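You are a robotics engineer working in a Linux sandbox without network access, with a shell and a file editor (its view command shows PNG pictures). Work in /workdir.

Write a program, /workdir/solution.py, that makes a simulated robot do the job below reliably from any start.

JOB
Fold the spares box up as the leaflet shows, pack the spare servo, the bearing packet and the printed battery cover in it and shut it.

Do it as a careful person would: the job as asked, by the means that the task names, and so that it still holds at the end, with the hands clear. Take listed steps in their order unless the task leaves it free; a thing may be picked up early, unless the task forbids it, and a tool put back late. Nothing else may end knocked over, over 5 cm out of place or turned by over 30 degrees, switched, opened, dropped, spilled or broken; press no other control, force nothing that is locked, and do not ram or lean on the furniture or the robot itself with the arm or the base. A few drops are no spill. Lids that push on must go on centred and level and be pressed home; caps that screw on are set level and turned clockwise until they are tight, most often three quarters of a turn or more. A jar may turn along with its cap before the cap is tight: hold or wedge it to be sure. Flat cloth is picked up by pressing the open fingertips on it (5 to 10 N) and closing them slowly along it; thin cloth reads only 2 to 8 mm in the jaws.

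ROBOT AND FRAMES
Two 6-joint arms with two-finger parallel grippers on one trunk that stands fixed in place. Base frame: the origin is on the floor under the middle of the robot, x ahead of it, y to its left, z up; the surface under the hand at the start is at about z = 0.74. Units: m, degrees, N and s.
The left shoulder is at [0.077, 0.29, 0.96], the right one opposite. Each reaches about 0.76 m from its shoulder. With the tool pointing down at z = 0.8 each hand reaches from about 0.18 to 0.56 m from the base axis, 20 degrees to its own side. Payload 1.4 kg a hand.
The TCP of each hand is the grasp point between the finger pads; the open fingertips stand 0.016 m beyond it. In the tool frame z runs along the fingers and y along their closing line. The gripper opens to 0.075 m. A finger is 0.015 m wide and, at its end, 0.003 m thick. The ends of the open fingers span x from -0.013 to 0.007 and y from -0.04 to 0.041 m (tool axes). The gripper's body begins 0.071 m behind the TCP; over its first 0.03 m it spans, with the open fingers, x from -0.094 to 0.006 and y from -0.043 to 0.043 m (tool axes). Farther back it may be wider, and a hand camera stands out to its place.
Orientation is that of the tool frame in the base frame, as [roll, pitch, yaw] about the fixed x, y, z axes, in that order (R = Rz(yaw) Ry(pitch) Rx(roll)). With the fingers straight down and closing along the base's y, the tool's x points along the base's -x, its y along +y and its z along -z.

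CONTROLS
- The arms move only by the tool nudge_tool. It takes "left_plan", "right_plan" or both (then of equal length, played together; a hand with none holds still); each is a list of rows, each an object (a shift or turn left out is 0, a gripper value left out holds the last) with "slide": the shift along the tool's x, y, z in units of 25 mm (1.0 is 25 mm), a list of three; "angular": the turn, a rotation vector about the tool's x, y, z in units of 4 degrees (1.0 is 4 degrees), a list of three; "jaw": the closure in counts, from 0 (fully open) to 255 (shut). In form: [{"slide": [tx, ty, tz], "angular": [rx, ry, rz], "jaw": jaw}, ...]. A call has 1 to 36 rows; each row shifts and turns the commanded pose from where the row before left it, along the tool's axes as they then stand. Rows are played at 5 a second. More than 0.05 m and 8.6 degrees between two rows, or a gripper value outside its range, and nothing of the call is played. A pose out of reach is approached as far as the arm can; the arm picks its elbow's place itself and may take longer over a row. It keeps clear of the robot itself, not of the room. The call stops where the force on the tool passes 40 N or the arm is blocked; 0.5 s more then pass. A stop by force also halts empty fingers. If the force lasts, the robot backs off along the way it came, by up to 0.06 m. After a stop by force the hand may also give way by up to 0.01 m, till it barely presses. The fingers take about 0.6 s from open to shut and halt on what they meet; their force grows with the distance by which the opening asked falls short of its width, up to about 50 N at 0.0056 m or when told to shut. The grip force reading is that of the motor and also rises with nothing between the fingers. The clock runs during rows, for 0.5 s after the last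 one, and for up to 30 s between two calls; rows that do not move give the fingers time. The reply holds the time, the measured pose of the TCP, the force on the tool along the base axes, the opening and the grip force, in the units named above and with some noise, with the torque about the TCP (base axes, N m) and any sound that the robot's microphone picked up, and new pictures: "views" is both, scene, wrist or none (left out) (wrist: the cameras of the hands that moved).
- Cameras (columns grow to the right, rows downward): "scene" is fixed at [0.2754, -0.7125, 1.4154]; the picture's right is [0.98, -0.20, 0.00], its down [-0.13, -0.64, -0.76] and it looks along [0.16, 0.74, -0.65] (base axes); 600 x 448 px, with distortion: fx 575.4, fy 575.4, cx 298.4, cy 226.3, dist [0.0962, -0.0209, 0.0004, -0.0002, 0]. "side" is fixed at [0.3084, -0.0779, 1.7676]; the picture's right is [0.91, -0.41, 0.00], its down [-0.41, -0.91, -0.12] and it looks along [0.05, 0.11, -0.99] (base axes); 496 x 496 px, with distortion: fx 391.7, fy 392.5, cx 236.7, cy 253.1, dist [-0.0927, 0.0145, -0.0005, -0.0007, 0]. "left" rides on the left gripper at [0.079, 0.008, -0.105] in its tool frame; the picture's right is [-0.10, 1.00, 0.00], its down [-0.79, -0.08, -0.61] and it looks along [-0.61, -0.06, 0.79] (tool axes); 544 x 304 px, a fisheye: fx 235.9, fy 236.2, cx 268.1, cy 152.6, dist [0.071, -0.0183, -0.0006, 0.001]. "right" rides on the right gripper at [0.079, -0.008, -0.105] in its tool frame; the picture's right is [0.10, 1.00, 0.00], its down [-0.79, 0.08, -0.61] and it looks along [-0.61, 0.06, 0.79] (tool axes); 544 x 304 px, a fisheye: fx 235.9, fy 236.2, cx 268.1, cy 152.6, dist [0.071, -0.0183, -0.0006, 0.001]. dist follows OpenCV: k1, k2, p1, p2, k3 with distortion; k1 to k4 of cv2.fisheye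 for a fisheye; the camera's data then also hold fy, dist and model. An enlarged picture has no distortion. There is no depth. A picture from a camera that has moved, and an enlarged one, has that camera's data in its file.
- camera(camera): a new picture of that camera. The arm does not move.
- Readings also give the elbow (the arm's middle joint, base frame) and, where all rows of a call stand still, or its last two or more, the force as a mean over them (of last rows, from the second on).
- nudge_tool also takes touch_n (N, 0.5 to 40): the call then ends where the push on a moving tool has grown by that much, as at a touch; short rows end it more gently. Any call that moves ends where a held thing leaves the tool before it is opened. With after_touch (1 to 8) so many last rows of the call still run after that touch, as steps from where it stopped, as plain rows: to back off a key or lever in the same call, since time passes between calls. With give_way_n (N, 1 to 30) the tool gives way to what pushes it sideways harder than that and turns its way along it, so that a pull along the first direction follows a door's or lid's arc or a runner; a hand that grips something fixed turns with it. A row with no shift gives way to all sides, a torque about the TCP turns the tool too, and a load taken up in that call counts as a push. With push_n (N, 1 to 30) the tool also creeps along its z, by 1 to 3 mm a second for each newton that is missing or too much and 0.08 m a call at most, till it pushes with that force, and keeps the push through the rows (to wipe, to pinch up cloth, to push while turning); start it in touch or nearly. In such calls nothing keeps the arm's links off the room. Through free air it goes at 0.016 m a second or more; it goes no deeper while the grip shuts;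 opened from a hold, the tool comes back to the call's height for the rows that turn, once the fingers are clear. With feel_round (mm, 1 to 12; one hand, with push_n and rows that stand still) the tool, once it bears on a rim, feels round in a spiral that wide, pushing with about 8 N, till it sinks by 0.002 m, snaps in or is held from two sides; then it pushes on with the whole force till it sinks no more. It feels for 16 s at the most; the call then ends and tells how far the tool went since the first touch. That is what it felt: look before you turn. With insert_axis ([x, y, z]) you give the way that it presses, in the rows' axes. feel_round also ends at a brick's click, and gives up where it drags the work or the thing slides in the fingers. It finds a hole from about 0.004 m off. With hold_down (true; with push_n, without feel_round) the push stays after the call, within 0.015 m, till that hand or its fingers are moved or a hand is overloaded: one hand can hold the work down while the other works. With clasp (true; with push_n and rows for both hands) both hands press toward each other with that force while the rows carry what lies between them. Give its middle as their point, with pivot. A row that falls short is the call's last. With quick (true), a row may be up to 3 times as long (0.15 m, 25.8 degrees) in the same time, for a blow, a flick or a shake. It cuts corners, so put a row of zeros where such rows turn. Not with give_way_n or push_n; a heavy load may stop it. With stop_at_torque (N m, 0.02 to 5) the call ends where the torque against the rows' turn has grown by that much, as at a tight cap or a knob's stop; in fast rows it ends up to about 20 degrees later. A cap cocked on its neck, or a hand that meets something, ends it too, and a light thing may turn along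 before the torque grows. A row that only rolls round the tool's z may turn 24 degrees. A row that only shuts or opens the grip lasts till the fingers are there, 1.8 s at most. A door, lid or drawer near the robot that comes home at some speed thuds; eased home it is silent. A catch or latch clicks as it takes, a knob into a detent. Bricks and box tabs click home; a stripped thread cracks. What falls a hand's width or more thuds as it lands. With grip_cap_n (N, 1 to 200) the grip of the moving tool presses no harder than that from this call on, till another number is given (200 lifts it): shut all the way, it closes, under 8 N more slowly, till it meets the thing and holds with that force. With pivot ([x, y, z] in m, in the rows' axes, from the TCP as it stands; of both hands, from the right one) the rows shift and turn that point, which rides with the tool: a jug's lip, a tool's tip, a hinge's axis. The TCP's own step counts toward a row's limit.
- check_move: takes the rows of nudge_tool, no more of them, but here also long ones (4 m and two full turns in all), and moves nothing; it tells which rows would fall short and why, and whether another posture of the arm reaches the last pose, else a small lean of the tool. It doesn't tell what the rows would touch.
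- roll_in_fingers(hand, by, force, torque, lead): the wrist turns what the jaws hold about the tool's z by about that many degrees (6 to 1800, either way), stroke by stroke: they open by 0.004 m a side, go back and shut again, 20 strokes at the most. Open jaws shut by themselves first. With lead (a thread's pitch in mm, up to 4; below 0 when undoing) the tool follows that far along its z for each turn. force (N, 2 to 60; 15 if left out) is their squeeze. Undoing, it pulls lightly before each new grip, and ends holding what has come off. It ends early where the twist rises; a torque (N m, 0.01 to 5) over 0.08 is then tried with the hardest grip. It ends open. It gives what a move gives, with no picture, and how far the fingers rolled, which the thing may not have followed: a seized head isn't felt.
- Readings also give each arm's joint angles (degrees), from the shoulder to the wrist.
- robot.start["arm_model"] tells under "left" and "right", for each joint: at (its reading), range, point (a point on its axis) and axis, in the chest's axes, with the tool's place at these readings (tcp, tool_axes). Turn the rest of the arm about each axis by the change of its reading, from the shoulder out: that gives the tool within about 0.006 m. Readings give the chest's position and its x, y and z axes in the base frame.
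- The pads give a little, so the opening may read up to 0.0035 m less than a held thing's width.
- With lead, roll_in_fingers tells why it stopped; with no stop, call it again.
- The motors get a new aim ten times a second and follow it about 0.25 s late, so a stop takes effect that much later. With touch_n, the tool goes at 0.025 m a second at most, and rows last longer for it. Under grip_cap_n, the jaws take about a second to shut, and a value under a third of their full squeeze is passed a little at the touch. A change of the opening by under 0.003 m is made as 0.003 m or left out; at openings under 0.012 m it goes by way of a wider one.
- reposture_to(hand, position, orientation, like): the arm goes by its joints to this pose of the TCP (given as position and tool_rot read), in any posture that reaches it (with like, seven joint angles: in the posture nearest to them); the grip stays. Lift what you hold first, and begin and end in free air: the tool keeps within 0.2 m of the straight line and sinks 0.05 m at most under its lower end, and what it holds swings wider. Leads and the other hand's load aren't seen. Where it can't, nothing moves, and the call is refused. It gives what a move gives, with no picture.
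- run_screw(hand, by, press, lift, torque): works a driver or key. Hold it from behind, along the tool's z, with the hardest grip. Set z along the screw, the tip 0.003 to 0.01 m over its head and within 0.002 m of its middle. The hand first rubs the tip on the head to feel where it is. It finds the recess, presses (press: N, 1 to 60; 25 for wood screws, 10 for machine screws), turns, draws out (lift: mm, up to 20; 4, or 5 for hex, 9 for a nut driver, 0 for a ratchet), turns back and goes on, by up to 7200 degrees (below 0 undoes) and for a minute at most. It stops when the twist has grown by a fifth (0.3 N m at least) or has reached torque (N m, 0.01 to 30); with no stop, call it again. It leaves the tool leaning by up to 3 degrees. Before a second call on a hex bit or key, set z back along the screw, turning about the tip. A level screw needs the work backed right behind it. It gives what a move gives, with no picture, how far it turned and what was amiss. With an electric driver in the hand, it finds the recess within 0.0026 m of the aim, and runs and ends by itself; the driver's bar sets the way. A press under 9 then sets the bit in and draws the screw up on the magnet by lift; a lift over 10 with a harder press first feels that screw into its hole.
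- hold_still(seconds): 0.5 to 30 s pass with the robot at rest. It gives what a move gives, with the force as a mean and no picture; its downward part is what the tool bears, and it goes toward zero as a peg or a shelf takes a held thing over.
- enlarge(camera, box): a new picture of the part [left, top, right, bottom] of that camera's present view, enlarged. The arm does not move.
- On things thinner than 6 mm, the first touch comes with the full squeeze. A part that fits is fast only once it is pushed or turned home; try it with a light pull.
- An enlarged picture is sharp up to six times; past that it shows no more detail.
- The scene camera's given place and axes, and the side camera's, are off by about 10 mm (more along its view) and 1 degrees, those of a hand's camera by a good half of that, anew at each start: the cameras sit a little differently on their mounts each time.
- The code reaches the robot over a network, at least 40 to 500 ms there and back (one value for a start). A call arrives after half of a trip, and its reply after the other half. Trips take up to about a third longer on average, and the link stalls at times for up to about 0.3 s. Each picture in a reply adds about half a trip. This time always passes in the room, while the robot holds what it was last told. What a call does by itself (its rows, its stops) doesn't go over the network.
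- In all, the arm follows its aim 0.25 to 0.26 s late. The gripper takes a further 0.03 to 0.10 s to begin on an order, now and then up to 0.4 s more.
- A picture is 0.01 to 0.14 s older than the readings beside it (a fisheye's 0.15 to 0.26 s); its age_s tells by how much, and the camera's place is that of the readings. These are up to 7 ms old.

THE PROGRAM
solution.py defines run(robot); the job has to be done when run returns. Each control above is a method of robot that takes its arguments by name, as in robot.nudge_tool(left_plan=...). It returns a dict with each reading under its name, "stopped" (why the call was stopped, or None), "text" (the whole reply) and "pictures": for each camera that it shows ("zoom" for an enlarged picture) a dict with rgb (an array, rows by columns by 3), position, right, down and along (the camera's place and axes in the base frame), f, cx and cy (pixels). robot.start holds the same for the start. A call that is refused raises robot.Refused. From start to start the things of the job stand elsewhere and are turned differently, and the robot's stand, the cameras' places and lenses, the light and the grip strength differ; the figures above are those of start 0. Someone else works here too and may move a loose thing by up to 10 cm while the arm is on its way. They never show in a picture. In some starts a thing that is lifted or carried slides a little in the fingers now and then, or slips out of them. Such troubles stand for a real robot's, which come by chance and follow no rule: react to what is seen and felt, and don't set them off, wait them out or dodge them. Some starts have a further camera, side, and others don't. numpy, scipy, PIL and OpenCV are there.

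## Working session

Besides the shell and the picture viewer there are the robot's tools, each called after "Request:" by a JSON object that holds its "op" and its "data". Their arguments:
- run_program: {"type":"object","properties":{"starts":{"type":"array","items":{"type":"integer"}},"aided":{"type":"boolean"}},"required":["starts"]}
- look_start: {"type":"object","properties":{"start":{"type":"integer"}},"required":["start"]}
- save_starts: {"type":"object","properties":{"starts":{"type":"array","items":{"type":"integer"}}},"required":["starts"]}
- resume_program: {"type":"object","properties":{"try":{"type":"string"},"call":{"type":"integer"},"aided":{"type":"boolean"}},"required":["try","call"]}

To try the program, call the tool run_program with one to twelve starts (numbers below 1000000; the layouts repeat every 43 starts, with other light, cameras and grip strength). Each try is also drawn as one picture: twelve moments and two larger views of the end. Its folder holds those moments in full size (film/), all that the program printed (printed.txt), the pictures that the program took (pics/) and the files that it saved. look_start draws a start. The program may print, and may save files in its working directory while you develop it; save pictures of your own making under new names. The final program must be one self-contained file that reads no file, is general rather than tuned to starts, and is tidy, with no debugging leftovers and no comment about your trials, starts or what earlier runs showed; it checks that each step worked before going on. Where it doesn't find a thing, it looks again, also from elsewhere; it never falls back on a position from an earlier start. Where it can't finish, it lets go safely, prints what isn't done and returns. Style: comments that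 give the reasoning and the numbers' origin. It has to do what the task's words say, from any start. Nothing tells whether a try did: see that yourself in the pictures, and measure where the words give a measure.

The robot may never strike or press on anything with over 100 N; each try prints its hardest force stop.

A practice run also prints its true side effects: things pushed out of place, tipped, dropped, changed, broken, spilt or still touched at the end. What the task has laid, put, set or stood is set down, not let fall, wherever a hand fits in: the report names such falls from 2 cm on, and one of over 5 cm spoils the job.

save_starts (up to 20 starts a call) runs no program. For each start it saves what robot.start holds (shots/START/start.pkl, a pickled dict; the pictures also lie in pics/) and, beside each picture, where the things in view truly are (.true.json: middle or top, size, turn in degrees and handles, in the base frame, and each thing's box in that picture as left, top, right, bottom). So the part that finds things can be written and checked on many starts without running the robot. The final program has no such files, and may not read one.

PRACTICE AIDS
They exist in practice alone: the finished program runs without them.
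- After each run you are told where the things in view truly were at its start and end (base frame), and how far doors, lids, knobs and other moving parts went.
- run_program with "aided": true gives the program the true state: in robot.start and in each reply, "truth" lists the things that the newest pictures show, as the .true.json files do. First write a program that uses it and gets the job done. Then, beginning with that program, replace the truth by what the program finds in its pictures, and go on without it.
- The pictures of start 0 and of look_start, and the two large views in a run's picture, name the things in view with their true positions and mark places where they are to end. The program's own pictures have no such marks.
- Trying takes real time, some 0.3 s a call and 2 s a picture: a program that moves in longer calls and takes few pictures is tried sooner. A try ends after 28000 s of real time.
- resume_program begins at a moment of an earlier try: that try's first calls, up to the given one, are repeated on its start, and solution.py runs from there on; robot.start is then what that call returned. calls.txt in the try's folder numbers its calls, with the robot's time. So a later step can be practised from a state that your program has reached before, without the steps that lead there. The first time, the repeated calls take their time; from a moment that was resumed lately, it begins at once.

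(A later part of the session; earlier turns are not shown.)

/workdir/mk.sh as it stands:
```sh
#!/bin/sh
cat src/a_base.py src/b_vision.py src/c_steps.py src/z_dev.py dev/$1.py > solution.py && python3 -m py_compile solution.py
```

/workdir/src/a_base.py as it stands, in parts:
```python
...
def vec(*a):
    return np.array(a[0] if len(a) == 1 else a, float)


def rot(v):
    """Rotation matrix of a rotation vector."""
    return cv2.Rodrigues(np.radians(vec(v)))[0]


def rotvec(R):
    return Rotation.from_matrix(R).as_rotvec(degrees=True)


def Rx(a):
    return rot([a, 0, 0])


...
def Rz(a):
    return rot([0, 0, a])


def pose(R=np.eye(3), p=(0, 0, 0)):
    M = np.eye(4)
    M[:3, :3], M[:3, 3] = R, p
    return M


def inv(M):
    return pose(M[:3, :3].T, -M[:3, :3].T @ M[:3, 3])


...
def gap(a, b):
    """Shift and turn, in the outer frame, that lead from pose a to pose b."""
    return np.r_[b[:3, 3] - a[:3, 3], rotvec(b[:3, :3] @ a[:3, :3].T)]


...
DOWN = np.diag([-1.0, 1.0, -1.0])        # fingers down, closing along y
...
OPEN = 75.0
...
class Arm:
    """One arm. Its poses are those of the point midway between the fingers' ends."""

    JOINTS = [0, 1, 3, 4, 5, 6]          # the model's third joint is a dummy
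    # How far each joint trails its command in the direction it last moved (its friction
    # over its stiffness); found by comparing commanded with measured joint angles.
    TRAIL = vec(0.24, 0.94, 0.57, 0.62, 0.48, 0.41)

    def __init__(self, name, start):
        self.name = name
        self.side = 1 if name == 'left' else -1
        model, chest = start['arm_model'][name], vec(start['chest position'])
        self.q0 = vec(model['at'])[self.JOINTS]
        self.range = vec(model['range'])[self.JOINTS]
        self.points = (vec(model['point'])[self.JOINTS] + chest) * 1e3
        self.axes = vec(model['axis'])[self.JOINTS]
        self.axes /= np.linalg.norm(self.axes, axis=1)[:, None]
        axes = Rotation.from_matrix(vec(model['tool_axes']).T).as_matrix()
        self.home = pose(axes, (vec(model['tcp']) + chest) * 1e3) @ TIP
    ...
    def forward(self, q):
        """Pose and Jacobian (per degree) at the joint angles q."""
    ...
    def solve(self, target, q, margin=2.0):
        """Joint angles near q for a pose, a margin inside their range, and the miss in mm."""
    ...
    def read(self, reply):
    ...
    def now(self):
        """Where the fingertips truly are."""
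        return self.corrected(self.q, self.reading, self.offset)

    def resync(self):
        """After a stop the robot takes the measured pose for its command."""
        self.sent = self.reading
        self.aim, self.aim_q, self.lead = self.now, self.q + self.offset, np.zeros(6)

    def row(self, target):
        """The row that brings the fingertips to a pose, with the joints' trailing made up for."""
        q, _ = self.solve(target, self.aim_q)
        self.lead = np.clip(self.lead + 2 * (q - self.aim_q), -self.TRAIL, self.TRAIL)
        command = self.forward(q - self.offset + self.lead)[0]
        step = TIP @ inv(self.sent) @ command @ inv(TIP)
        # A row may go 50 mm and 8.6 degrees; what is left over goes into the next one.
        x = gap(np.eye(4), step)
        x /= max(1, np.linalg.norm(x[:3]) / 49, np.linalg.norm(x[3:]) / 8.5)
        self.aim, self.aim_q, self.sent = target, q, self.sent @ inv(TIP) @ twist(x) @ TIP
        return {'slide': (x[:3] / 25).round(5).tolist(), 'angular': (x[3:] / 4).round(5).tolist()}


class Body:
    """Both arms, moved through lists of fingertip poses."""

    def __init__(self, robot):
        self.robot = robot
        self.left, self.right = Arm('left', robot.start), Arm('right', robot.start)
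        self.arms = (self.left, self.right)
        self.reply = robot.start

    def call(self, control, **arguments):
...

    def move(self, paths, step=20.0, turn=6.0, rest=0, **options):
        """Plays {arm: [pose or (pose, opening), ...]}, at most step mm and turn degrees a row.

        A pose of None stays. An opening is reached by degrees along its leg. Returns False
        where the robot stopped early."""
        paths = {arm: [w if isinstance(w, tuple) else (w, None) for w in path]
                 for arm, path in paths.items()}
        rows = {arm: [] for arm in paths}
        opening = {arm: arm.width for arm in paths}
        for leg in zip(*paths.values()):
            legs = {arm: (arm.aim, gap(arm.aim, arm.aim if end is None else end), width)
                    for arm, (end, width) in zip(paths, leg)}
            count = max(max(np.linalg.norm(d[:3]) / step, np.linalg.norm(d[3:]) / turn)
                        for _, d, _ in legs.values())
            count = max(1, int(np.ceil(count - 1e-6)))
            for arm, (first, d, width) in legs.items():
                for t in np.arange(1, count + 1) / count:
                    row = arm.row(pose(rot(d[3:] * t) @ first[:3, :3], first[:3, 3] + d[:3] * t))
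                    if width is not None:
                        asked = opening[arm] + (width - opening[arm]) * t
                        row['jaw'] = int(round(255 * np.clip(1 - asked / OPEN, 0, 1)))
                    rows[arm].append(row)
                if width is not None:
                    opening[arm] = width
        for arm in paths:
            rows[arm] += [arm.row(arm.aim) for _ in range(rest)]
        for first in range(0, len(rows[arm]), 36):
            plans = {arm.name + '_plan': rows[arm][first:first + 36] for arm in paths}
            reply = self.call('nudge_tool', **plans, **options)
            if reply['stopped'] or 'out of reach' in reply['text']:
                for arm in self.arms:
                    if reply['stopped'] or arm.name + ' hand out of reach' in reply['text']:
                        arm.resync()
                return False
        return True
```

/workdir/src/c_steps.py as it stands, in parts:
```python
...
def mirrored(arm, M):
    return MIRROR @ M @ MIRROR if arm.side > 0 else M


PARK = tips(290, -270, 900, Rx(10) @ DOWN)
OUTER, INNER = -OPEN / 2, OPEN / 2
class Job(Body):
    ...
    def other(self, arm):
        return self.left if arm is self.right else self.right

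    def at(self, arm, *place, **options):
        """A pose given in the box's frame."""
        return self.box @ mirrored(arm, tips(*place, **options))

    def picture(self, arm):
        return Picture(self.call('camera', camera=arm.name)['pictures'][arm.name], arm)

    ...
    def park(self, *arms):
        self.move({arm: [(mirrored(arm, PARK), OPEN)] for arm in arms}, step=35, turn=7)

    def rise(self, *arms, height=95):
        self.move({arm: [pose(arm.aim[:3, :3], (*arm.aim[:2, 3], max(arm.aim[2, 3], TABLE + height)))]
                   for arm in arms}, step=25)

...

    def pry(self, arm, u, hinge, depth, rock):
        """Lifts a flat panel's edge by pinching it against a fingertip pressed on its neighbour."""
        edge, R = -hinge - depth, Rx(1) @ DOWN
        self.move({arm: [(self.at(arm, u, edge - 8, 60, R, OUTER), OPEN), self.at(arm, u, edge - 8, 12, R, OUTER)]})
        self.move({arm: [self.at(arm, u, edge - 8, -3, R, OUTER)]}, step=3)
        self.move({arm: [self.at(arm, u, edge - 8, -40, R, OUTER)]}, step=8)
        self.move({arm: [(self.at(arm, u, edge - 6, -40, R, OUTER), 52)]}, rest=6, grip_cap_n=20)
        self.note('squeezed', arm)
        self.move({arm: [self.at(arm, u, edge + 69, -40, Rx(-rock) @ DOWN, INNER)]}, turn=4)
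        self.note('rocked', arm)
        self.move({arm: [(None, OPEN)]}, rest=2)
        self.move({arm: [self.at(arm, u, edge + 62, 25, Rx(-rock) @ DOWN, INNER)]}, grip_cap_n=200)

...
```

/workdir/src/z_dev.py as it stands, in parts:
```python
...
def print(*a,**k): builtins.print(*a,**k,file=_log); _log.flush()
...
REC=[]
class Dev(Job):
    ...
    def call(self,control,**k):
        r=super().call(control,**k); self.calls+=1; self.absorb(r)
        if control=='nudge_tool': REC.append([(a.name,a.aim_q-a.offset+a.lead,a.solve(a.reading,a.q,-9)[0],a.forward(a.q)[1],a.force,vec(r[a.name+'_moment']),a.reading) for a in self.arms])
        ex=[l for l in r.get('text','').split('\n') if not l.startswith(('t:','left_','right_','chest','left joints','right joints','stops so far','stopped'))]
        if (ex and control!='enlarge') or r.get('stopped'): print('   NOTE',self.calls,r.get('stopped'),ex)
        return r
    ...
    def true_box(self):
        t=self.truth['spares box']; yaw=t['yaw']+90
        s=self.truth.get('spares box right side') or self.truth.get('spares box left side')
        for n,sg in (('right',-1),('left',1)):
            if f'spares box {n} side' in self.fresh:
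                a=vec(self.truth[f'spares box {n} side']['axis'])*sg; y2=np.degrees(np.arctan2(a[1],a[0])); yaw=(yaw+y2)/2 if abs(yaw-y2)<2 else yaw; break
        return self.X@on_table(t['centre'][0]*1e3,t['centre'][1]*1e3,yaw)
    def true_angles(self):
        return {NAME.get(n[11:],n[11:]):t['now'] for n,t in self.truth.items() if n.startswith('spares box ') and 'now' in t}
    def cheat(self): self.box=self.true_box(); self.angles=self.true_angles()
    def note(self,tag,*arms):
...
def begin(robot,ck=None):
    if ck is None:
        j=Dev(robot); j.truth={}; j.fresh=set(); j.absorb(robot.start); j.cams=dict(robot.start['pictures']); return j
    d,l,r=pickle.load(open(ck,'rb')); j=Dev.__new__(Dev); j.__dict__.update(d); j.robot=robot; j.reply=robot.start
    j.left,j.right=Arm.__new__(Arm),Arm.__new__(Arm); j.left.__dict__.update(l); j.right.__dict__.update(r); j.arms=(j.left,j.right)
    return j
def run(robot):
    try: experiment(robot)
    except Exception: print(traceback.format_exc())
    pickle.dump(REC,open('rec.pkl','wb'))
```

View /workdir/start0/pics/000_scene.png

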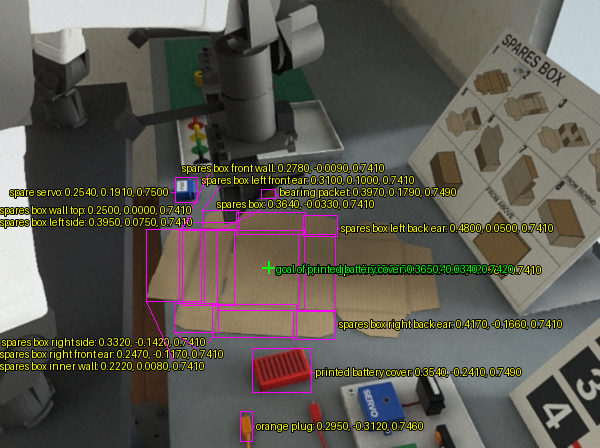

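```bash
cd /workdir; for i in 2 3 4 5 6 7; do echo "## e$i"; cat dev/e$i.py | cut -c1-220; done
```

```text
## e2
def run(robot):
    b=Bot(robot)
    along=A([0.1551,0.7448,-0.649]); right=A([0.979,-0.2039,0])
    along/=np.linalg.norm(along); right-=along*(right@along); right/=np.linalg.norm(right)
    b.path(left=(A([0.3,0.3,1.0]),DOWN))
    P=A([0.46,-0.15,0.95])
    for R in (np.c_[np.cross(along,right),along,right],np.c_[along,np.cross(right,along),right]):
        for jaw in (255,0):
            b.path(right=(P,R),jaw={'right':jaw},settle=4); b.show('p',['right'])
            zoom_at(b,'scene',P-0.04*right,70)
            if jaw: zoom_at(b,'scene',P-0.12*right,150)
## e3
def run(robot):
    b=Bot(robot); F=boxframe(b)
    RL=Rx(-25)@DOWN   # points right, leans left
    RR=Rx(15)@DOWN
    tipR=(0,-38.5,16)
    b.path(left=F.tool(0,40,60,RL),right=F.tool(0,-152,60,RR,tipR),jaw={'left':255,'right':0},settle=2); b.show('above')
    for z in (10,0,-10,-18):
        b.path(left=F.tool(0,40,z,RL),step=0.01,settle=2); b.show(f'L z{z}',['left']); print(F.inv(pose(b.r,'left')))
    for z in (10,0,-5,-10):
        b.path(right=F.tool(0,-152,z,RR,tipR),step=0.01,settle=2); b.show(f'R z{z}',['right']); print(F.inv(pose(b.r,'right'),tipR))
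    zoom_at(b,'scene',F.p(0,-100,20),90)
    for v,z in ((-140,-8),(-130,-8),(-122,-8),(-122,0),(-122,10),(-120,20),(-110,30),(-95,35),(-80,35)):
        b.path(right=F.tool(0,v,z,RR,tipR),step=0.005,settle=1); b.show(f'R v{v} z{z}',['right']); print(F.inv(pose(b.r,'right'),tipR), 'truth' in b.r)
        b.angles('nopic')
        if z in (-8,10,35) and v>-125: zoom_at(b,'scene',F.p(0,-100,20),90); b.angles()
    b.path(right=[F.tool(0,-130,35,RR,tipR),F.tool(0,-140,100,RR,tipR)],step=0.01,settle=1)
    zoom_at(b,'scene',F.p(0,-100,20),90); b.angles('released')
    robot.hold_still(seconds=10)
    zoom_at(b,'scene',F.p(0,-100,20),90); b.angles('later')
## e4
def run(robot):
    b=Bot(robot); F=boxframe(b)
    RL=Rx(-25)@DOWN   # points right, leans left
    b.path(left=F.tool(0,40,60,RL),jaw={'left':255},settle=2)
    b.path(left=F.tool(0,40,-22,RL),step=0.01,settle=2)
    def ang(): return b.truth['spares box right side']['now']
    for nm,RR,tipR,jaw in (('t5',Rx(5)@DOWN,(0,-38.5,16),0),('t20',Rx(20)@DOWN,(0,-38.5,16),0),('t40',Rx(40)@DOWN,(0,-38.5,16),0),('t58',Rx(58)@DOWN,(0,-38.5,16),0),
                       ('x0',Rx(3)@Rz(-90)@DOWN,(6,0,16),255),('x20',Rx(20)@Rz(-90)@DOWN,(-6,0,16),255)):
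        F=boxframe(b)
        b.path(right=F.tool(0,-152,40,RR,tipR),jaw={'right':jaw},settle=2)
        b.path(right=F.tool(0,-152,-10,RR,tipR),step=0.01,settle=2)
        z0=F.inv(pose(b.r,'right'),tipR)[2]; print(nm,'table z',z0,b.r['right_wrist_force'])
        for v,z in ((-145,-4),(-135,-4),(-125,-4),(-115,-4),(-115,0),(-115,4),(-115,8),(-115,12),(-115,18),(-115,25)):
            b.path(right=F.tool(0,v,z+z0,RR,tipR),step=0.005,settle=1)
            print('  ',v,z,F.inv(pose(b.r,'right'),tipR),b.r['right_wrist_force'],ang(),b.truth['spares box']['centre'])
        b.path(right=[F.tool(0,-152,25,RR,tipR),F.tool(0,-152,60,RR,tipR)],settle=1)
        print('released',ang())
## e5
def run(robot):
    b=Bot(robot); F=boxframe(b)
    RL=Rx(-25)@DOWN
    RR=Rz(40)@Rz(-30)@Rx(50)@DOWN
    def go(u,v,z,**k):
        b.path(right=F.tool(u,v,z,RR),settle=1,**k); print((u,v,z),F.inv(pose(b.r,'right')),b.r['right_wrist_force'],end=' '); b.angles()
    b.path(left=F.tool(0,40,60,RL),right=F.tool(-168,-110,60,RR),jaw={'left':255,'right':255},settle=2)
    go(-168,-110,0); go(-168,-105,-25); go(-166,-80,-25,step=0.01); go(-166,-72,-25,step=0.01)
    zoom_at(b,'scene',F.p(-100,-50,20),130)
    for z in (-10,0,15,30,45): go(-163,-68,z,step=0.01)
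    zoom_at(b,'scene',F.p(-100,-50,20),130)
    go(-163,-68,-10,step=0.01)
    b.path(left=F.tool(10,40,-18,RL),step=0.01,settle=2); b.angles('held')
    for a in (10,20,30,45,60,75,90):
        go(-62-98*np.cos(np.radians(a)),-65,98*np.sin(np.radians(a))-5,step=0.01)
    zoom_at(b,'scene',F.p(-100,-50,20),130)
    go(-100,-65,100,step=0.01); go(-150,-80,110,step=0.01)
    robot.hold_still(seconds=10)
    zoom_at(b,'scene',F.p(-100,-50,20),130); b.angles('later')
## e6
def run(robot):
    b=Bot(robot); F=boxframe(b)
    b.path(left=(A([0.3,0.35,1.0]),DOWN))
    def chk(nm,p,R):
        p0,R0=b.cmd['right']
        rows=rows_between(p0,R0,p+[0.05,0,0.15],R,n=1)+rows_between(p+[0.05,0,0.15],R,p+[0,0,0.15],R,n=1)+rows_between(p+[0,0,0.15],R,p,R,n=1)
        print(nm,p,robot.check_move(right_plan=rows)['text'][:210])
    for x in (0.16,0.19,0.22,0.25):
        chk('down',A([x,-0.05,0.75]),DOWN)
    for x in (0.16,0.19,0.22):
        chk('yaw90',A([x,-0.05,0.75]),Rz(90)@DOWN)
    for x in (0.16,0.19,0.22,0.25):
        chk('tilt50',A([x,-0.05,0.75]),Rx(50)@DOWN)
    for x in (0.16,0.19):
        chk('back40',A([x,-0.05,0.75]),Ry(40)@Rz(90)@DOWN)
    for x in (0.19,0.22,0.25,0.28):
        chk('fwd40',A([x,-0.05,0.75]),Ry(-40)@Rz(90)@DOWN)
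    b.path(right=(A([0.19,-0.05,0.76]),DOWN))
## e7
def run(robot):
    b=Bot(robot); F=boxframe(b)
    RL=Rx(-25)@DOWN   # points right, leans left
    def ang(): return b.truth['spares box right side']['now'], b.truth['spares box right side']['centre'][2]
    tipR=(0,-37.5,16)
    for hv in (40,130):
      b.path(left=[F.tool(0,hv,40,RL)],jaw={'left':255},settle=2)
      b.path(left=F.tool(0,hv,-22,RL),step=0.01,settle=2)
      for tilt,pre,fast in ((3,15,1),(10,15,1),(10,30,1),(18,25,1),(10,12,0)):
        RR=Rx(tilt)@DOWN
        F=boxframe(b)
        b.path(right=F.tool(0,-146,20,RR,tipR),jaw={'right':0},settle=2)
        b.path(right=F.tool(0,-146,-8,RR,tipR),step=0.01,settle=1)
        p0=F.inv(pose(b.r,'right'),tipR); z0=p0[2]; print('hold',hv,'tilt',tilt,'pre',pre,'fast',fast,'table',p0,b.r['right_wrist_force'])
        seq=((-141+pre,-3,0.005),(-141+pre,22,0.03)) if fast else ((-141+pre,-3,0.005),(-141+pre,4,0.002),(-141+pre,8,0.002),(-141+pre,12,0.002),(-141+pre,22,0.002))
        for v,z,st in seq:
            b.path(right=F.tool(0,v,z+z0,RR,tipR),step=st,settle=1)
            print('  ',v,z,F.inv(pose(b.r,'right'),tipR),b.r['right_wrist_force'],ang())
        b.path(right=[F.tool(0,-156,25,RR,tipR)],settle=1)
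        print('   released',ang())
      b.path(left=F.tool(0,hv,40,RL))
```

```bash
cd /workdir; cat > dev/stiff.py <<'E'
import pickle,numpy as np,sys
np.set_printoptions(precision=2,suppress=True,linewidth=200)
R=[]
for f in sys.argv[1:]: R+=pickle.load(open(f,'rb'))
rows=[]
for rec in R:
    for name,qc,qr,J,F,M,reading in rec:
        # J per degree (mm); wrench about TCP -> about tip
        r=-reading[:3,2]*0.016
        Mt=M+np.cross(r,F)
        Jv=J[:3]/1e3/np.radians(1); Jw=J[3:]
        tau=Jv.T@F+Jw.T@Mt
        rows.append((qc-qr,tau,np.linalg.norm(F)))
D=np.array([r[0] for r in rows]);T=np.array([r[1] for r in rows]);Fn=np.array([r[2] for r in rows])
for j in range(6):
    k=-np.sum(D[:,j]*T[:,j])/np.sum(D[:,j]**2)
    res=T[:,j]+k*D[:,j]
    print(j,'K Nm/deg %.3f'%k,'rms tau %.2f res %.2f'%(T[:,j].std(),res.std()),'range d',D[:,j].min().round(1),D[:,j].max().round(1))
E
python3 dev/stiff.py runs/024_start6/rec.pkl
```

```text
0 K Nm/deg 0.594 rms tau 0.48 res 0.36 range d -1.0 3.3
1 K Nm/deg 1.070 rms tau 2.71 res 0.97 range d -2.1 7.5
2 K Nm/deg 0.638 rms tau 0.84 res 0.72 range d -3.9 7.1
3 K Nm/deg 0.155 rms tau 0.65 res 0.44 range d -12.4 2.7
4 K Nm/deg 0.123 rms tau 0.23 res 0.17 range d -5.9 6.6
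5 K Nm/deg 0.105 rms tau 0.13 res 0.10 range d -2.2 4.4
```

```bash
cd /workdir; cat > dev/stiff.py <<'E'
import pickle,numpy as np,sys,cv2
np.set_printoptions(precision=2,suppress=True,linewidth=200)
R=[]
for f in sys.argv[1:]: R+=pickle.load(open(f,'rb'))
rows=[]
for rec in R:
    for name,qc,qr,J,F,M,reading in rec:
        r=-reading[:3,2]*0.016
        Mt=M+np.cross(r,F)
        Jv=J[:3]/1e3/np.radians(1); Jw=J[3:]
        tau=Jv.T@F+Jw.T@Mt
        rows.append((qc-qr,tau,np.linalg.norm(F)))
D=np.array([r[0] for r in rows]);T=np.array([r[1] for r in rows]);Fn=np.array([r[2] for r in rows])
img=np.full((600,900,3),255,np.uint8)
for j in range(6):
    ox,oy=(j%3)*300+150,(j//3)*300+150
    sx=140/np.abs(D[:,j]).max(); sy=140/np.abs(T[:,j]).max()
    cv2.line(img,(ox-140,oy),(ox+140,oy),(200,200,200));cv2.line(img,(ox,oy-140),(ox,oy+140),(200,200,200))
    for d,t in zip(D[:,j],T[:,j]): cv2.circle(img,(int(ox+d*sx),int(oy+t*sy)),2,(0,0,200),-1)
    cv2.putText(img,'j%d %.1fdeg %.1fNm'%(j,140/sx,140/sy),(ox-140,oy+140),0,0.45,(0,0,0))
cv2.imwrite('/tmp/a.png',img)
E
python3 dev/stiff.py runs/024_start6/rec.pkl
```

```text
(no output)
```

View /tmp/a.png

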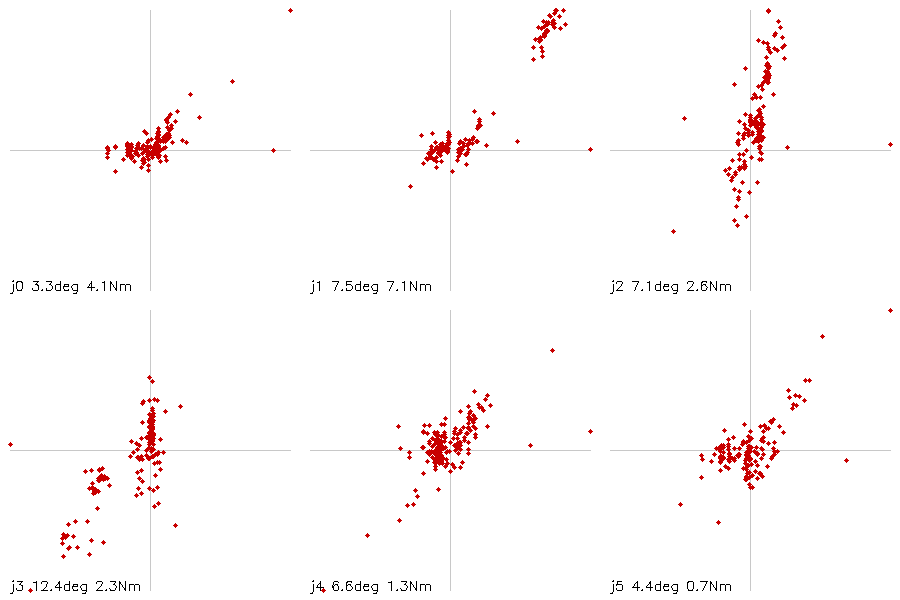

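```bash
cd /workdir; python3 - <<'E'
s=open('src/a_base.py').read()
s=s.replace('''    TRAIL = vec(0.24, 0.94, 0.57, 0.62, 0.48, 0.41)
''','''    TRAIL = vec(0.24, 0.94, 0.57, 0.62, 0.48, 0.41)
    # The joints' stiffness in N mm per radian: the slope of their torque over their lag.
    STIFFNESS = vec(80, 80, 80, 10, 10, 10) * 1e3
    wrench = np.zeros(6)                 # force (N) and torque (N mm) that the hand is to exert
''')
s=s.replace('''        self.aim, self.aim_q, self.lead = self.now, self.q + self.offset, np.zeros(6)

    def row(self, target):
        """The row that brings the fingertips to a pose, with the joints' trailing made up for."""
        q, _ = self.solve(target, self.aim_q)
        self.lead = np.clip(self.lead + 2 * (q - self.aim_q), -self.TRAIL, self.TRAIL)
        command = self.forward(q - self.offset + self.lead)[0]
''','''        self.aim, self.aim_q, self.lead = self.now, self.q + self.offset, np.zeros(6)
        self.wrench = np.zeros(6)

    def spring(self, q, wrench):
        """How far the joints' commands must lie beyond q for the hand to exert a wrench."""
        J = self.forward(q)[1]
        return np.degrees((np.degrees(J[:3].T) @ wrench[:3] + J[3:].T @ wrench[3:]) / self.STIFFNESS)

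    def row(self, target, wrench):
        """The row that brings the fingertips to a pose and has them exert a wrench there."""
        q, _ = self.solve(target, self.aim_q)
        self.lead = np.clip(self.lead + 2 * (q - self.aim_q), -self.TRAIL, self.TRAIL)
        self.wrench = wrench
        command = self.forward(q - self.offset + self.lead + self.spring(q, wrench))[0]
''')
a=s.index('    def move(self, paths')
b=s.index('        for first in range(0, len(rows[arm]), 36):')
s=s[:a]+'''    def move(self, paths, step=20.0, turn=6.0, rest=0, **options):
        """Plays {arm: [pose or Way, ...]}, at most step mm, turn degrees and 4 N a row.

        Returns False where the robot stopped early."""
        paths = {arm: [w if isinstance(w, Way) else Way(w) for w in path] for arm, path in paths.items()}
        rows = {arm: [] for arm in paths}
        opening = {arm: arm.width for arm in paths}
        for ways in zip(*paths.values()):
            legs = [(arm, way, arm.aim, gap(arm.aim, arm.aim if way.pose is None else way.pose), arm.wrench)
                    for arm, way in zip(paths, ways)]
            count = max(max(np.linalg.norm(d[:3]) / step, np.linalg.norm(d[3:]) / turn,
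                            np.linalg.norm((way.wrench - wrench)[:3]) / 4) for _, way, _, d, wrench in legs)
            count = max(1, int(np.ceil(count - 1e-6)))
            for arm, way, first, d, wrench in legs:
                for t in np.arange(1, count + 1) / count:
                    row = arm.row(pose(rot(d[3:] * t) @ first[:3, :3], first[:3, 3] + d[:3] * t),
                                  wrench + (way.wrench - wrench) * t)
                    if way.width is not None:
                        asked = opening[arm] + (way.width - opening[arm]) * t
                        row['jaw'] = int(round(255 * np.clip(1 - asked / OPEN, 0, 1)))
                    rows[arm].append(row)
                if way.width is not None:
                    opening[arm] = way.width
        for arm in paths:
            rows[arm] += [arm.row(arm.aim, arm.wrench) for _ in range(rest)]
'''+s[b:]
s=s.replace('''class Body:
''','''class Way:
    """A waypoint: a pose (None stays), an opening (None stays), and a force that the point
    `finger` mm along the closing line is to exert. All are reached by degrees."""

    def __init__(self, pose=None, width=None, force=(0, 0, 0), finger=0.0):
        self.pose, self.width = pose, width
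        self.wrench = np.r_[force, np.cross(pose[:3, 1] * finger, force) if finger else (0, 0, 0)]


class Body:
''')
open('src/a_base.py','w').write(s)

s=open('src/c_steps.py').read()
a=s.index('    def pry(self')
s=s[:a]+'''    def way(self, arm, place, R=DOWN, width=None, finger=0.0, force=(0, 0, 0)):
        """A waypoint given in the box's frame, for the right hand or mirrored for the left."""
        force = self.box[:3, :3] @ (vec(force) * (1, -arm.side, 1))
        return Way(self.at(arm, *place, R, finger), width, force, -finger * arm.side)

    def hold(self, arm, force=20):
        """Presses the base down with two fingertips, the hand leaning out of the other's way."""
        R = Rx(30) @ Rz(90) @ DOWN
        self.move({arm: [self.way(arm, p, R, 56) for p in ((0, -70, 110), (0, -40, 50), (0, -40, 12))]}, step=30, turn=7)
        self.move({arm: [self.way(arm, (0, -40, 1), R)]}, step=3)
        self.move({arm: [self.way(arm, (0, -40, 0), R, force=(0, 0, -force))]})
        self.note('hold', arm)

    def unhold(self, arm):
        R = Rx(30) @ Rz(90) @ DOWN
        self.move({arm: [self.way(arm, p, R) for p in ((0, -40, 2), (0, -40, 50), (0, -70, 110))]}, step=15)
        self.note('unhold', arm)
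'''
s=s.replace("[(mirrored(arm, PARK), OPEN)]","[Way(mirrored(arm, PARK), OPEN)]")
open('src/c_steps.py','w').write(s)
s=open('src/z_dev.py').read()
a=s.index("        if control=='nudge_tool': REC"); b=s.index("        ex=[l for")
s=s[:a]+s[b:]
s=s.replace("    pickle.dump(REC,open('rec.pkl','wb'))\n","").replace("REC=[]\n","")
open('src/z_dev.py','w').write(s)
E
cat > dev/x4.py <<'E'
def trial(j,arm,tilt=4,Fl=5,Fz=4,out=5,rate=3,extra=0,top=12):
    nm=arm.name+' side'; ang=lambda: j.true_angles()[nm]
    j.cheat(); R=Rx(tilt)@DOWN; W=lambda v,z,f=(0,0,0),R=R: j.way(arm,(0,v,z),R,OPEN,OUTER,f)
    tip=lambda: (inv(j.box)@arm.now@vec(0,-OUTER*arm.side,0,1))[1:3]*(-arm.side,1)
    tl=lambda: -arm.side*rotvec((inv(j.box)@arm.now)[:3,:3]@DOWN.T)[0]
    if abs(ang())>0.15:
        j.move({arm:[W(-132,12)]}); j.move({arm:[W(-132,-3)]},step=5); j.move({arm:[W(-132,10)]}); j.cheat()
    a0=ang()
    j.move({arm:[W(-140-out,12)]})
    j.move({arm:[W(-140-out,0),W(-140-out,0,(0,0,-Fz))]},step=3); p0=tip()
    j.move({arm:[W(-140,0,(0,Fl+Fz,-Fz))]},step=2,rest=2); p1=tip(); t1=tl()
    path=[]
    for th in np.arange(rate,top+0.1,rate):
        c,s=np.cos(np.radians(th)),np.sin(np.radians(th))
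        path.append(W(-86-54*c,54*s,(0,Fl*c,-Fl*s),Rx(tilt+extra*th)@DOWN))
    j.move({arm:path},rest=2); p2=tip(); a2=ang(); t2=tl()
    j.move({arm:[W(-150,14)]},rest=1)
    return f'a0 {a0:.1f} land{p0} push{p1} t{t1:.1f} -> {a2:.1f} {p2} t{t2:.1f} res {ang():.1f} dbox{gap(j.box,j.true_box())[:2]}'
def experiment(robot):
    j=begin(robot,'/workdir/runs/021_start6/ck_drag.pkl')
    for arm in j.arms[::-1]:
        o=j.other(arm); j.cheat(); j.hold(o,25)
        j.cheat(); j.move({arm:[j.at(arm,0,-120,60)]}); j.picture(arm)
        for t,Fl,Fz in ((2,4,3),(5,4,3),(9,4,3),(14,4,3),(2,7,3),(5,7,3),(9,7,3),(14,7,3),(5,4,7),(5,2,3)):
            print(arm.name,t,Fl,Fz,trial(j,arm,t,Fl,Fz))
        j.rise(arm); j.park(arm); j.unhold(o); j.park(o)
E
./mk.sh x4
```

```text
(no output)
```

Request:
{"op": "resume_program", "data": {"try": "021_start6", "call": 24, "aided": true}}

```text
start 6: the program ran to its end; ended at 317 s after 172 calls; force stops 0; side effects: none; picture: runs/025_start6/film.png
truly, at the start (base frame, m): spares box middle [0.373, 0.037, 0.741], turned -91.0 degrees; spare servo middle [0.334, 0.242, 0.75], turned -49.0 degrees; spares box inside top [0.374, 0.037, 0.742], turned -91.0 degrees; bearing packet middle [0.511, 0.222, 0.749], turned 95.0 degrees; printed battery cover middle [0.392, -0.167, 0.749], turned 151.0 degrees; spares box right front ear middle [0.281, -0.074, 0.741], turned to -0.0 degrees (shut 90.0, open 0.0); spares box left side middle [0.375, 0.15, 0.741], turned to -0.0 degrees (shut 90.0, open 0.0); spares box left front ear middle [0.286, 0.152, 0.741], turned to -0.0 degrees (shut 90.0, open 0.0); spares box right side middle [0.37, -0.076, 0.741], turned to -0.0 degrees (shut 90.0, open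 0.0); spares box front wall middle [0.284, 0.039, 0.741], turned to -0.0 degrees (shut 90.0, open 0.0); spares box wall top middle [0.254, 0.04, 0.741], turned to -0.0 degrees (shut 90.0, open 0.0); spares box inner wall middle [0.225, 0.04, 0.741], turned to -0.0 degrees (shut 90.0, open 0.0); spares box left back ear middle [0.464, 0.148, 0.741], turned to 0.0 degrees (shut 90.0, open 0.0); white tray middle [0.465, 0.405, 0.758], turned -90.0 degrees; spares box right back ear middle [0.459, -0.077, 0.741], turned to 0.0 degrees (shut 90.0, open 0.0); orange plug middle [0.345, -0.262, 0.746], turned -90.0 degrees
truly, at the end (base frame, m): spares box middle [0.379, 0.015, 0.741], turned -90.0 degrees; spare servo middle [0.334, 0.242, 0.75], turned -49.0 degrees; spares box inside top [0.38, 0.015, 0.742], turned -90.0 degrees; bearing packet middle [0.511, 0.222, 0.749], turned 95.0 degrees; printed battery cover middle [0.456, -0.169, 0.749], turned 150.0 degrees; orange plug middle [0.345, -0.262, 0.746], turned -90.0 degrees; yellow plug middle [0.3, -0.382, 0.746], turned -90.0 degrees; red plug middle [0.435, -0.262, 0.746], turned -90.0 degrees; blue plug middle [0.39, -0.382, 0.746], turned -90.0 degrees; spares box left front ear middle [0.291, 0.129, 0.742], turned to 0.1 degrees (shut 90.0, open 0.0); spares box left side middle [0.38, 0.128, 0.742], turned to 1.1 degrees (shut 90.0, open 0.0); spares box right front ear middle [0.289, -0.097, 0.741], turned to 0.0 degrees (shut 90.0, open 0.0); spares box right side middle [0.378, -0.098, 0.741], turned to 0.8 degrees (shut 90.0, open 0.0); white tray middle [0.465, 0.405, 0.758], turned -90.0 degrees; spares box left back ear middle [0.468, 0.127, 0.742], turned to 0.2 degrees (shut 90.0, open 0.0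); spares box right back ear middle [0.467, -0.098, 0.741], turned to 0.2 degrees (shut 90.0, open 0.0)
truly, parts that move: spares box right front ear turns from 90 (shut) to 0 (open) degrees: -0 at the start, -0 to 0.1 on the way, 0 at the end; spares box left side turns from 90 (shut) to 0 (open) degrees: -0 at the start, -0 to 8 on the way, 1.1 at the end; spares box left front ear turns from 90 (shut) to 0 (open) degrees: -0 at the start, -0 to 0.1 on the way, 0.1 at the end; spares box right side turns from 90 (shut) to 0 (open) degrees: -0 at the start, -0 to 8.7 on the way, 0.8 at the end; spares box front wall turns from 90 (shut) to 0 (open) degrees: -0 at the start, -0 to -0 on the way, 0 at the end; spares box wall top turns from 90 (shut) to 0 (open) degrees: -0 at the start, -0 to -0 on the way, -0 at the end; spares box inner wall turns from 90 (shut) to 0 (open) degrees: -0 at the start, -0 to -0 on the way, -0 at the end; spares box left back ear turns from 90 (shut) to 0 (open) degrees: 0 at the start, 0 to 0.2 on the way, 0.2 at the end
```

```bash
cd /workdir; ./lg
```

```text
# runs/025_start6
 27 hold        | dbox[0. 0. 0.] z0 t0 | L[-9.7 45.6 -3.8] lag[10. -6.  4. -1. -2. -0.] w55 g0 F[-2.  0. 27.]
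   NOTE 29 None ['taken']
right 2 4 3 a0 0.1 land[-144.    -1.7] push[-135.2   -1.2] t3.3 -> 8.3 [-135.7    7.8] t2.9 res 0.2 dbox[0. 0.]
right 5 4 3 a0 0.0 land[-146.    -1.6] push[-135.1   -1. ] t6.2 -> 0.3 [-121.9   11.4] t8.4 res 0.3 dbox[ 1. -0.]
right 9 4 3 a0 0.0 land[-146.1   -1.5] push[-135.4   -0.8] t10.3 -> 1.3 [-120.1   13.8] t12.5 res 1.3 dbox[0. 0.]
right 14 4 3 a0 0.0 land[-146.6   -1.2] push[-135.1   -0.5] t15.5 -> 1.3 [-121.6   13.5] t17.2 res 1.2 dbox[0. 0.]
right 2 7 3 a0 0.0 land[-145.9   -1.8] push[-134.3   -1.3] t3.6 -> 8.7 [-134.6    8.4] t3.2 res 0.0 dbox[0. 1.]
right 5 7 3 a0 0.0 land[-146.5   -1.7] push[-134.7   -0.8] t6.9 -> 0.3 [-102.5   11.3] t11.9 res 0.3 dbox[0. 0.]
right 9 7 3 a0 0.0 land[-146.8   -1.5] push[-134.6   -0.6] t10.7 -> 0.7 [-104.2   12.3] t15.6 res 0.7 dbox[0. 0.]
right 14 7 3 a0 0.0 land[-145.9   -1.4] push[-134.4   -0.4] t16.0 -> 1.0 [-107.7   15.2] t20.1 res 1.0 dbox[0. 0.]
right 5 4 7 a0 0.0 land[-146.5   -2.4] push[-134.3   -1.3] t6.3 -> 8.4 [-136.     8.3] t5.9 res 0.2 dbox[0. 0.]
right 5 2 3 a0 0.0 land[-146.5   -1.5] push[-136.3   -1. ] t6.0 -> 0.8 [-132.5   11.1] t5.9 res 0.8 dbox[0. 0.]
106 unhold     Rs?=1 | dbox[0. 0. 0.] z0 t0 | L[  0.3  70.5 111.5] lag[-0. -0. -1.  0.  0. -0.] w55 g0 F[-1. -0. -2.]
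110 hold       Rs=1 | dbox[0. 0. 0.] z0 t0 | R[ -9.6 -44.4  -5.1] lag[10.  4.  5.  1. -2. -0.] w55 g0 F[-1.  0. 28.]
   NOTE 112 None ['taken']
left 2 4 3 a0 0.0 land[-146.4   -1.2] push[-135.1   -0.8] t3.8 -> 8.0 [-135.8    7.7] t3.2 res 0.2 dbox[0. 0.]
left 5 4 3 a0 0.0 land[-146.2   -1.3] push[-135.1   -0.8] t6.4 -> 0.7 [-121.4   12.5] t8.3 res 0.7 dbox[0. 0.]
left 9 4 3 a0 0.0 land[-146.3   -1.2] push[-135.2   -0.8] t10.7 -> 1.4 [-121.9   13. ] t12.5 res 1.4 dbox[0. 0.]
left 14 4 3 a0 0.0 land[-146.7   -0.9] push[-134.9   -0.4] t15.4 -> 0.2 [-119.4   15.3] t17.7 res 0.2 dbox[0. 0.]
left 2 7 3 a0 0.0 land[-147.5   -1.4] push[-134.1   -1.2] t3.6 -> 6.5 [-135.     6.5] t2.9 res 0.2 dbox[ 1. -0.]
left 5 7 3 a0 0.0 land[-148.1   -1.6] push[-133.4   -0.6] t6.8 -> 7.8 [-134.3    7.5] t6.3 res 0.4 dbox[0. 0.]
left 9 7 3 a0 0.0 land[-146.2   -1.4] push[-133.5   -0.7] t10.9 -> 0.7 [-104.8   15.7] t15.9 res 0.7 dbox[0. 0.]
left 14 7 3 a0 0.0 land[-146.1   -1.3] push[-133.2   -0.2] t16.1 -> 0.7 [-107.6   15.5] t20.3 res 0.7 dbox[-0. -1.]
left 5 4 7 a0 0.0 land[-148.    -1.9] push[-134.1   -1.2] t6.3 -> 0.8 [-123.3   12.2] t7.5 res 0.8 dbox[0. 0.]
left 5 2 3 a0 0.0 land[-147.3   -1.4] push[-136.1   -0.8] t5.8 -> 1.1 [-132.9   11.4] t6.0 res 1.1 dbox[0. 0.]
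195 unhold     Ls=1 Rs=1 | dbox[0. 0. 0.] z0 t0 | R[  0.2 -70.  110.8] lag[-0.  0. -1.  0. -0.  0.] w55 g0 F[ 0.  1. -2.]
```

```bash
cd /workdir; cat > dev/x4.py <<'E'
def trial(j,arm,tilt=4,Fl=5,Fz=4,rate=3,extra=0,flat=True,out=5,top=12):
    nm=arm.name+' side'; ang=lambda: j.true_angles()[nm]
    j.cheat(); R=Rx(tilt)@DOWN; W=lambda v,z,f=(0,0,0),R=R: j.way(arm,(0,v,z),R,OPEN,OUTER,f)
    tip=lambda: (inv(j.box)@arm.now@vec(0,-OUTER*arm.side,0,1))[1:3]*(-arm.side,1)
    tl=lambda: -arm.side*rotvec((inv(j.box)@arm.now)[:3,:3]@DOWN.T)[0]
    if flat and abs(ang())>0.15:
        j.move({arm:[W(-132,12)]}); j.move({arm:[W(-132,-3)]},step=5); j.move({arm:[W(-132,10)]}); j.cheat()
    a0=ang()
    j.move({arm:[W(-140-out,12)]})
    j.move({arm:[W(-140-out,0),W(-140-out,0,(0,0,-Fz))]},step=3); p0=tip()
    j.move({arm:[W(-140,0,(0,Fl+Fz,-Fz))]},step=2,rest=1); p1=tip(); t1=tl(); a1=ang()
    path=[]
    for th in np.arange(rate,top+0.1,rate):
        c,s=np.cos(np.radians(th)),np.sin(np.radians(th))
        path.append(W(-86-54*c,54*s,(0,Fl*c,-Fl*s),Rx(tilt+extra*th)@DOWN))
    j.move({arm:path},turn=8,rest=1); p2=tip(); a2=ang(); t2=tl()
    j.move({arm:[path[-1]]},rest=10); a3=ang()
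    j.move({arm:[W(-150,14)]},rest=1)
    return f'a0 {a0:.1f} push {a1:.1f} t{t1:.1f} -> {a2:.1f} {p2} t{t2:.1f} later {a3:.1f} res {ang():.1f}'
def experiment(robot):
    j=begin(robot,'/workdir/runs/021_start6/ck_drag.pkl')
    for arm in j.arms[::-1]:
        o=j.other(arm); j.cheat(); j.hold(o,20)
        j.cheat(); j.move({arm:[j.at(arm,0,-120,60)]}); j.picture(arm)
        for k in ((0,4,4,3,0,1),(-2,4,4,3,0,1),(2,4,4,3,1,1),(2,4,4,12,0.5,1),(2,6,6,6,1,1),(7,4,4,12,0,1),(7,4,4,3,0,1),(7,4,4,3,0,0),(7,4,4,3,0,1),(4,4,4,3,0,0),(14,4,4,3,0,1),(14,4,4,3,0,0)):
            print(arm.name,k,trial(j,arm,*k))
        j.rise(arm); j.park(arm); j.unhold(o); j.park(o)
E
./mk.sh x4
```

```text
(no output)
```

Request:
{"op": "resume_program", "data": {"try": "021_start6", "call": 24, "aided": true}}

```text
start 6: the program ran to its end; ended at 365 s after 180 calls; force stops 0; side effects: none; picture: runs/026_start6/film.png
truly, at the start (base frame, m): spares box middle [0.373, 0.037, 0.741], turned -91.0 degrees; spare servo middle [0.334, 0.242, 0.75], turned -49.0 degrees; spares box inside top [0.374, 0.037, 0.742], turned -91.0 degrees; bearing packet middle [0.511, 0.222, 0.749], turned 95.0 degrees; printed battery cover middle [0.392, -0.167, 0.749], turned 151.0 degrees; spares box right front ear middle [0.281, -0.074, 0.741], turned to -0.0 degrees (shut 90.0, open 0.0); spares box left side middle [0.375, 0.15, 0.741], turned to -0.0 degrees (shut 90.0, open 0.0); spares box left front ear middle [0.286, 0.152, 0.741], turned to -0.0 degrees (shut 90.0, open 0.0); spares box right side middle [0.37, -0.076, 0.741], turned to -0.0 degrees (shut 90.0, open 0.0); spares box front wall middle [0.284, 0.039, 0.741], turned to -0.0 degrees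 (shut 90.0, open 0.0); spares box wall top middle [0.254, 0.04, 0.741], turned to -0.0 degrees (shut 90.0, open 0.0); spares box inner wall middle [0.225, 0.04, 0.741], turned to -0.0 degrees (shut 90.0, open 0.0); spares box left back ear middle [0.464, 0.148, 0.741], turned to 0.0 degrees (shut 90.0, open 0.0); white tray middle [0.465, 0.405, 0.758], turned -90.0 degrees; spares box right back ear middle [0.459, -0.077, 0.741], turned to 0.0 degrees (shut 90.0, open 0.0); orange plug middle [0.345, -0.262, 0.746], turned -90.0 degrees
truly, at the end (base frame, m): spares box middle [0.379, 0.015, 0.741], turned -90.0 degrees; spare servo middle [0.334, 0.242, 0.75], turned -49.0 degrees; spares box inside top [0.381, 0.015, 0.742], turned -90.0 degrees; bearing packet middle [0.511, 0.222, 0.749], turned 95.0 degrees; printed battery cover middle [0.456, -0.169, 0.749], turned 150.0 degrees; orange plug middle [0.345, -0.262, 0.746], turned -90.0 degrees; yellow plug middle [0.3, -0.382, 0.746], turned -90.0 degrees; red plug middle [0.435, -0.262, 0.746], turned -90.0 degrees; blue plug middle [0.39, -0.382, 0.746], turned -90.0 degrees; spares box left front ear middle [0.291, 0.128, 0.741], turned to 0.0 degrees (shut 90.0, open 0.0); spares box left side middle [0.38, 0.128, 0.741], turned to 0.0 degrees (shut 90.0, open 0.0); spares box right front ear middle [0.29, -0.097, 0.741], turned to 0.0 degrees (shut 90.0, open 0.0); spares box right side middle [0.379, -0.098, 0.741], turned to 0.2 degrees (shut 90.0, open 0.0); white tray middle [0.465, 0.405, 0.758], turned -90.0 degrees; spares box left back ear middle [0.468, 0.128, 0.741], turned to 0.1 degrees (shut 90.0, open 0.0); spares box right back ear middle [0.468, -0.098, 0.741], turned to 0.1 degrees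 (shut 90.0, open 0.0)
truly, parts that move: spares box right front ear turns from 90 (shut) to 0 (open) degrees: -0 at the start, -0 to -0 on the way, 0 at the end; spares box left side turns from 90 (shut) to 0 (open) degrees: -0 at the start, -0 to 11.6 on the way, 0 at the end; spares box left front ear turns from 90 (shut) to 0 (open) degrees: -0 at the start, -0 to -0 on the way, 0 at the end; spares box right side turns from 90 (shut) to 0 (open) degrees: -0 at the start, -0 to 9.8 on the way, 0.2 at the end; spares box front wall turns from 90 (shut) to 0 (open) degrees: -0 at the start, -0 to -0 on the way, 0 at the end; spares box wall top turns from 90 (shut) to 0 (open) degrees: -0 at the start, -0 to -0 on the way, -0 at the end; spares box inner wall turns from 90 (shut) to 0 (open) degrees: -0 at the start, -0 to -0 on the way, -0 at the end; spares box left back ear turns from 90 (shut) to 0 (open) degrees: 0 at the start, 0 to 0.2 on the way, 0.1 at the end
```

```bash
cd /workdir; ./lg
```

```text
# runs/026_start6
 27 hold        | dbox[0. 0. 0.] z0 t0 | L[-6.2 43.6  0.1] lag[ 6. -4. -0. -1. -1. -0.] w55 g0 F[-1.  1. 25.]
   NOTE 29 None ['taken']
right (0, 4, 4, 3, 0, 1) a0 0.1 push 0.2 t1.5 -> 7.9 [-136.     8.1] t0.6 later 8.2 res 0.3
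right (-2, 4, 4, 3, 0, 1) a0 0.3 push -0.0 t2.8 -> 0.0 [-112.6   10.1] t3.1 later 0.0 res 0.0
right (2, 4, 4, 3, 1, 1) a0 0.0 push 0.2 t3.3 -> 0.3 [-121.9   13.6] t17.6 later 0.3 res 0.3
right (2, 4, 4, 12, 0.5, 1) a0 0.0 push 0.1 t3.1 -> 0.1 [-123.8   11.6] t11.6 later 0.1 res 0.1
right (2, 6, 6, 6, 1, 1) a0 0.1 push 0.1 t3.6 -> 9.6 [-135.2    8.9] t14.5 later 9.6 res 0.0
right (7, 4, 4, 12, 0, 1) a0 0.0 push 0.1 t8.6 -> 1.4 [-122.3   10.6] t9.8 later 1.4 res 1.3
right (7, 4, 4, 3, 0, 1) a0 0.0 push 0.0 t8.5 -> 1.3 [-118.5   13.3] t10.8 later 1.3 res 1.3
right (7, 4, 4, 3, 0, 0) a0 1.3 push 1.3 t8.7 -> 9.0 [-135.5    7.7] t8.0 later 9.3 res 0.0
right (7, 4, 4, 3, 0, 1) a0 0.0 push 0.1 t8.4 -> 1.3 [-121.    13.5] t10.4 later 1.3 res 1.3
right (4, 4, 4, 3, 0, 0) a0 1.3 push 1.4 t5.3 -> 9.0 [-136.2    7.8] t4.7 later 9.3 res 0.0
right (14, 4, 4, 3, 0, 1) a0 0.0 push 0.1 t15.2 -> 1.3 [-121.3   14.5] t17.3 later 1.3 res 1.3
right (14, 4, 4, 3, 0, 0) a0 1.3 push 1.2 t15.6 -> 9.5 [-136.     8.6] t14.7 later 9.8 res 0.0
113 unhold      | dbox[0. 0. 0.] z0 t0 | L[  1.2  70.9 111.5] lag[-1. -1. -2.  0. -0. -0.] w55 g0 F[-0. -1. -1.]
117 hold        | dbox[0. 0. 0.] z0 t0 | R[ -5.1 -41.5  -0.1] lag[ 5.  1.  0.  1. -1. -0.] w55 g0 F[-3. -2. 23.]
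   NOTE 119 None ['taken']
left (0, 4, 4, 3, 0, 1) a0 0.0 push 0.3 t1.4 -> 0.2 [-125.8   10.3] t2.3 later 0.2 res 0.2
left (-2, 4, 4, 3, 0, 1) a0 0.2 push -0.0 t2.9 -> 0.0 [-114.8   11.5] t2.9 later 0.0 res 0.0
left (2, 4, 4, 3, 1, 1) a0 0.0 push 0.0 t3.8 -> 0.1 [-125.6   12.7] t17.3 later 0.1 res 0.1
left (2, 4, 4, 12, 0.5, 1) a0 0.1 push 0.1 t3.3 -> 0.0 [-124.8   11.4] t11.4 later 0.0 res 0.0
left (2, 6, 6, 6, 1, 1) a0 0.0 push 0.0 t3.5 -> 9.7 [-135.    9.] t15.0 later 9.8 res 0.0
left (7, 4, 4, 12, 0, 1) a0 0.0 push 0.0 t8.8 -> 1.4 [-121.6   15. ] t10.4 later 1.4 res 1.4
left (7, 4, 4, 3, 0, 1) a0 0.0 push 0.0 t8.8 -> 1.2 [-118.5   13. ] t10.5 later 1.2 res 1.2
left (7, 4, 4, 3, 0, 0) a0 1.2 push 1.2 t8.7 -> 11.4 [-134.7   10.3] t8.2 later 11.6 res 0.0
left (7, 4, 4, 3, 0, 1) a0 0.0 push 0.0 t8.8 -> 1.2 [-118.4   15. ] t10.7 later 1.2 res 1.2
left (4, 4, 4, 3, 0, 0) a0 1.2 push 1.1 t5.2 -> 10.1 [-135.8    8.6] t4.4 later 10.4 res 0.0
left (14, 4, 4, 3, 0, 1) a0 0.0 push 0.0 t15.5 -> 1.3 [-121.3   15. ] t17.4 later 1.3 res 1.3
left (14, 4, 4, 3, 0, 0) a0 1.3 push 1.2 t15.8 -> 11.2 [-135.3   10.1] t15.3 later 11.3 res 0.0
203 unhold      | dbox[0. 0. 0.] z0 t0 | R[ -0.2 -70.2 110. ] lag[ 0.  0. -0.  0. -0.  0.] w55 g0 F[-1.  0. -2.]
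```

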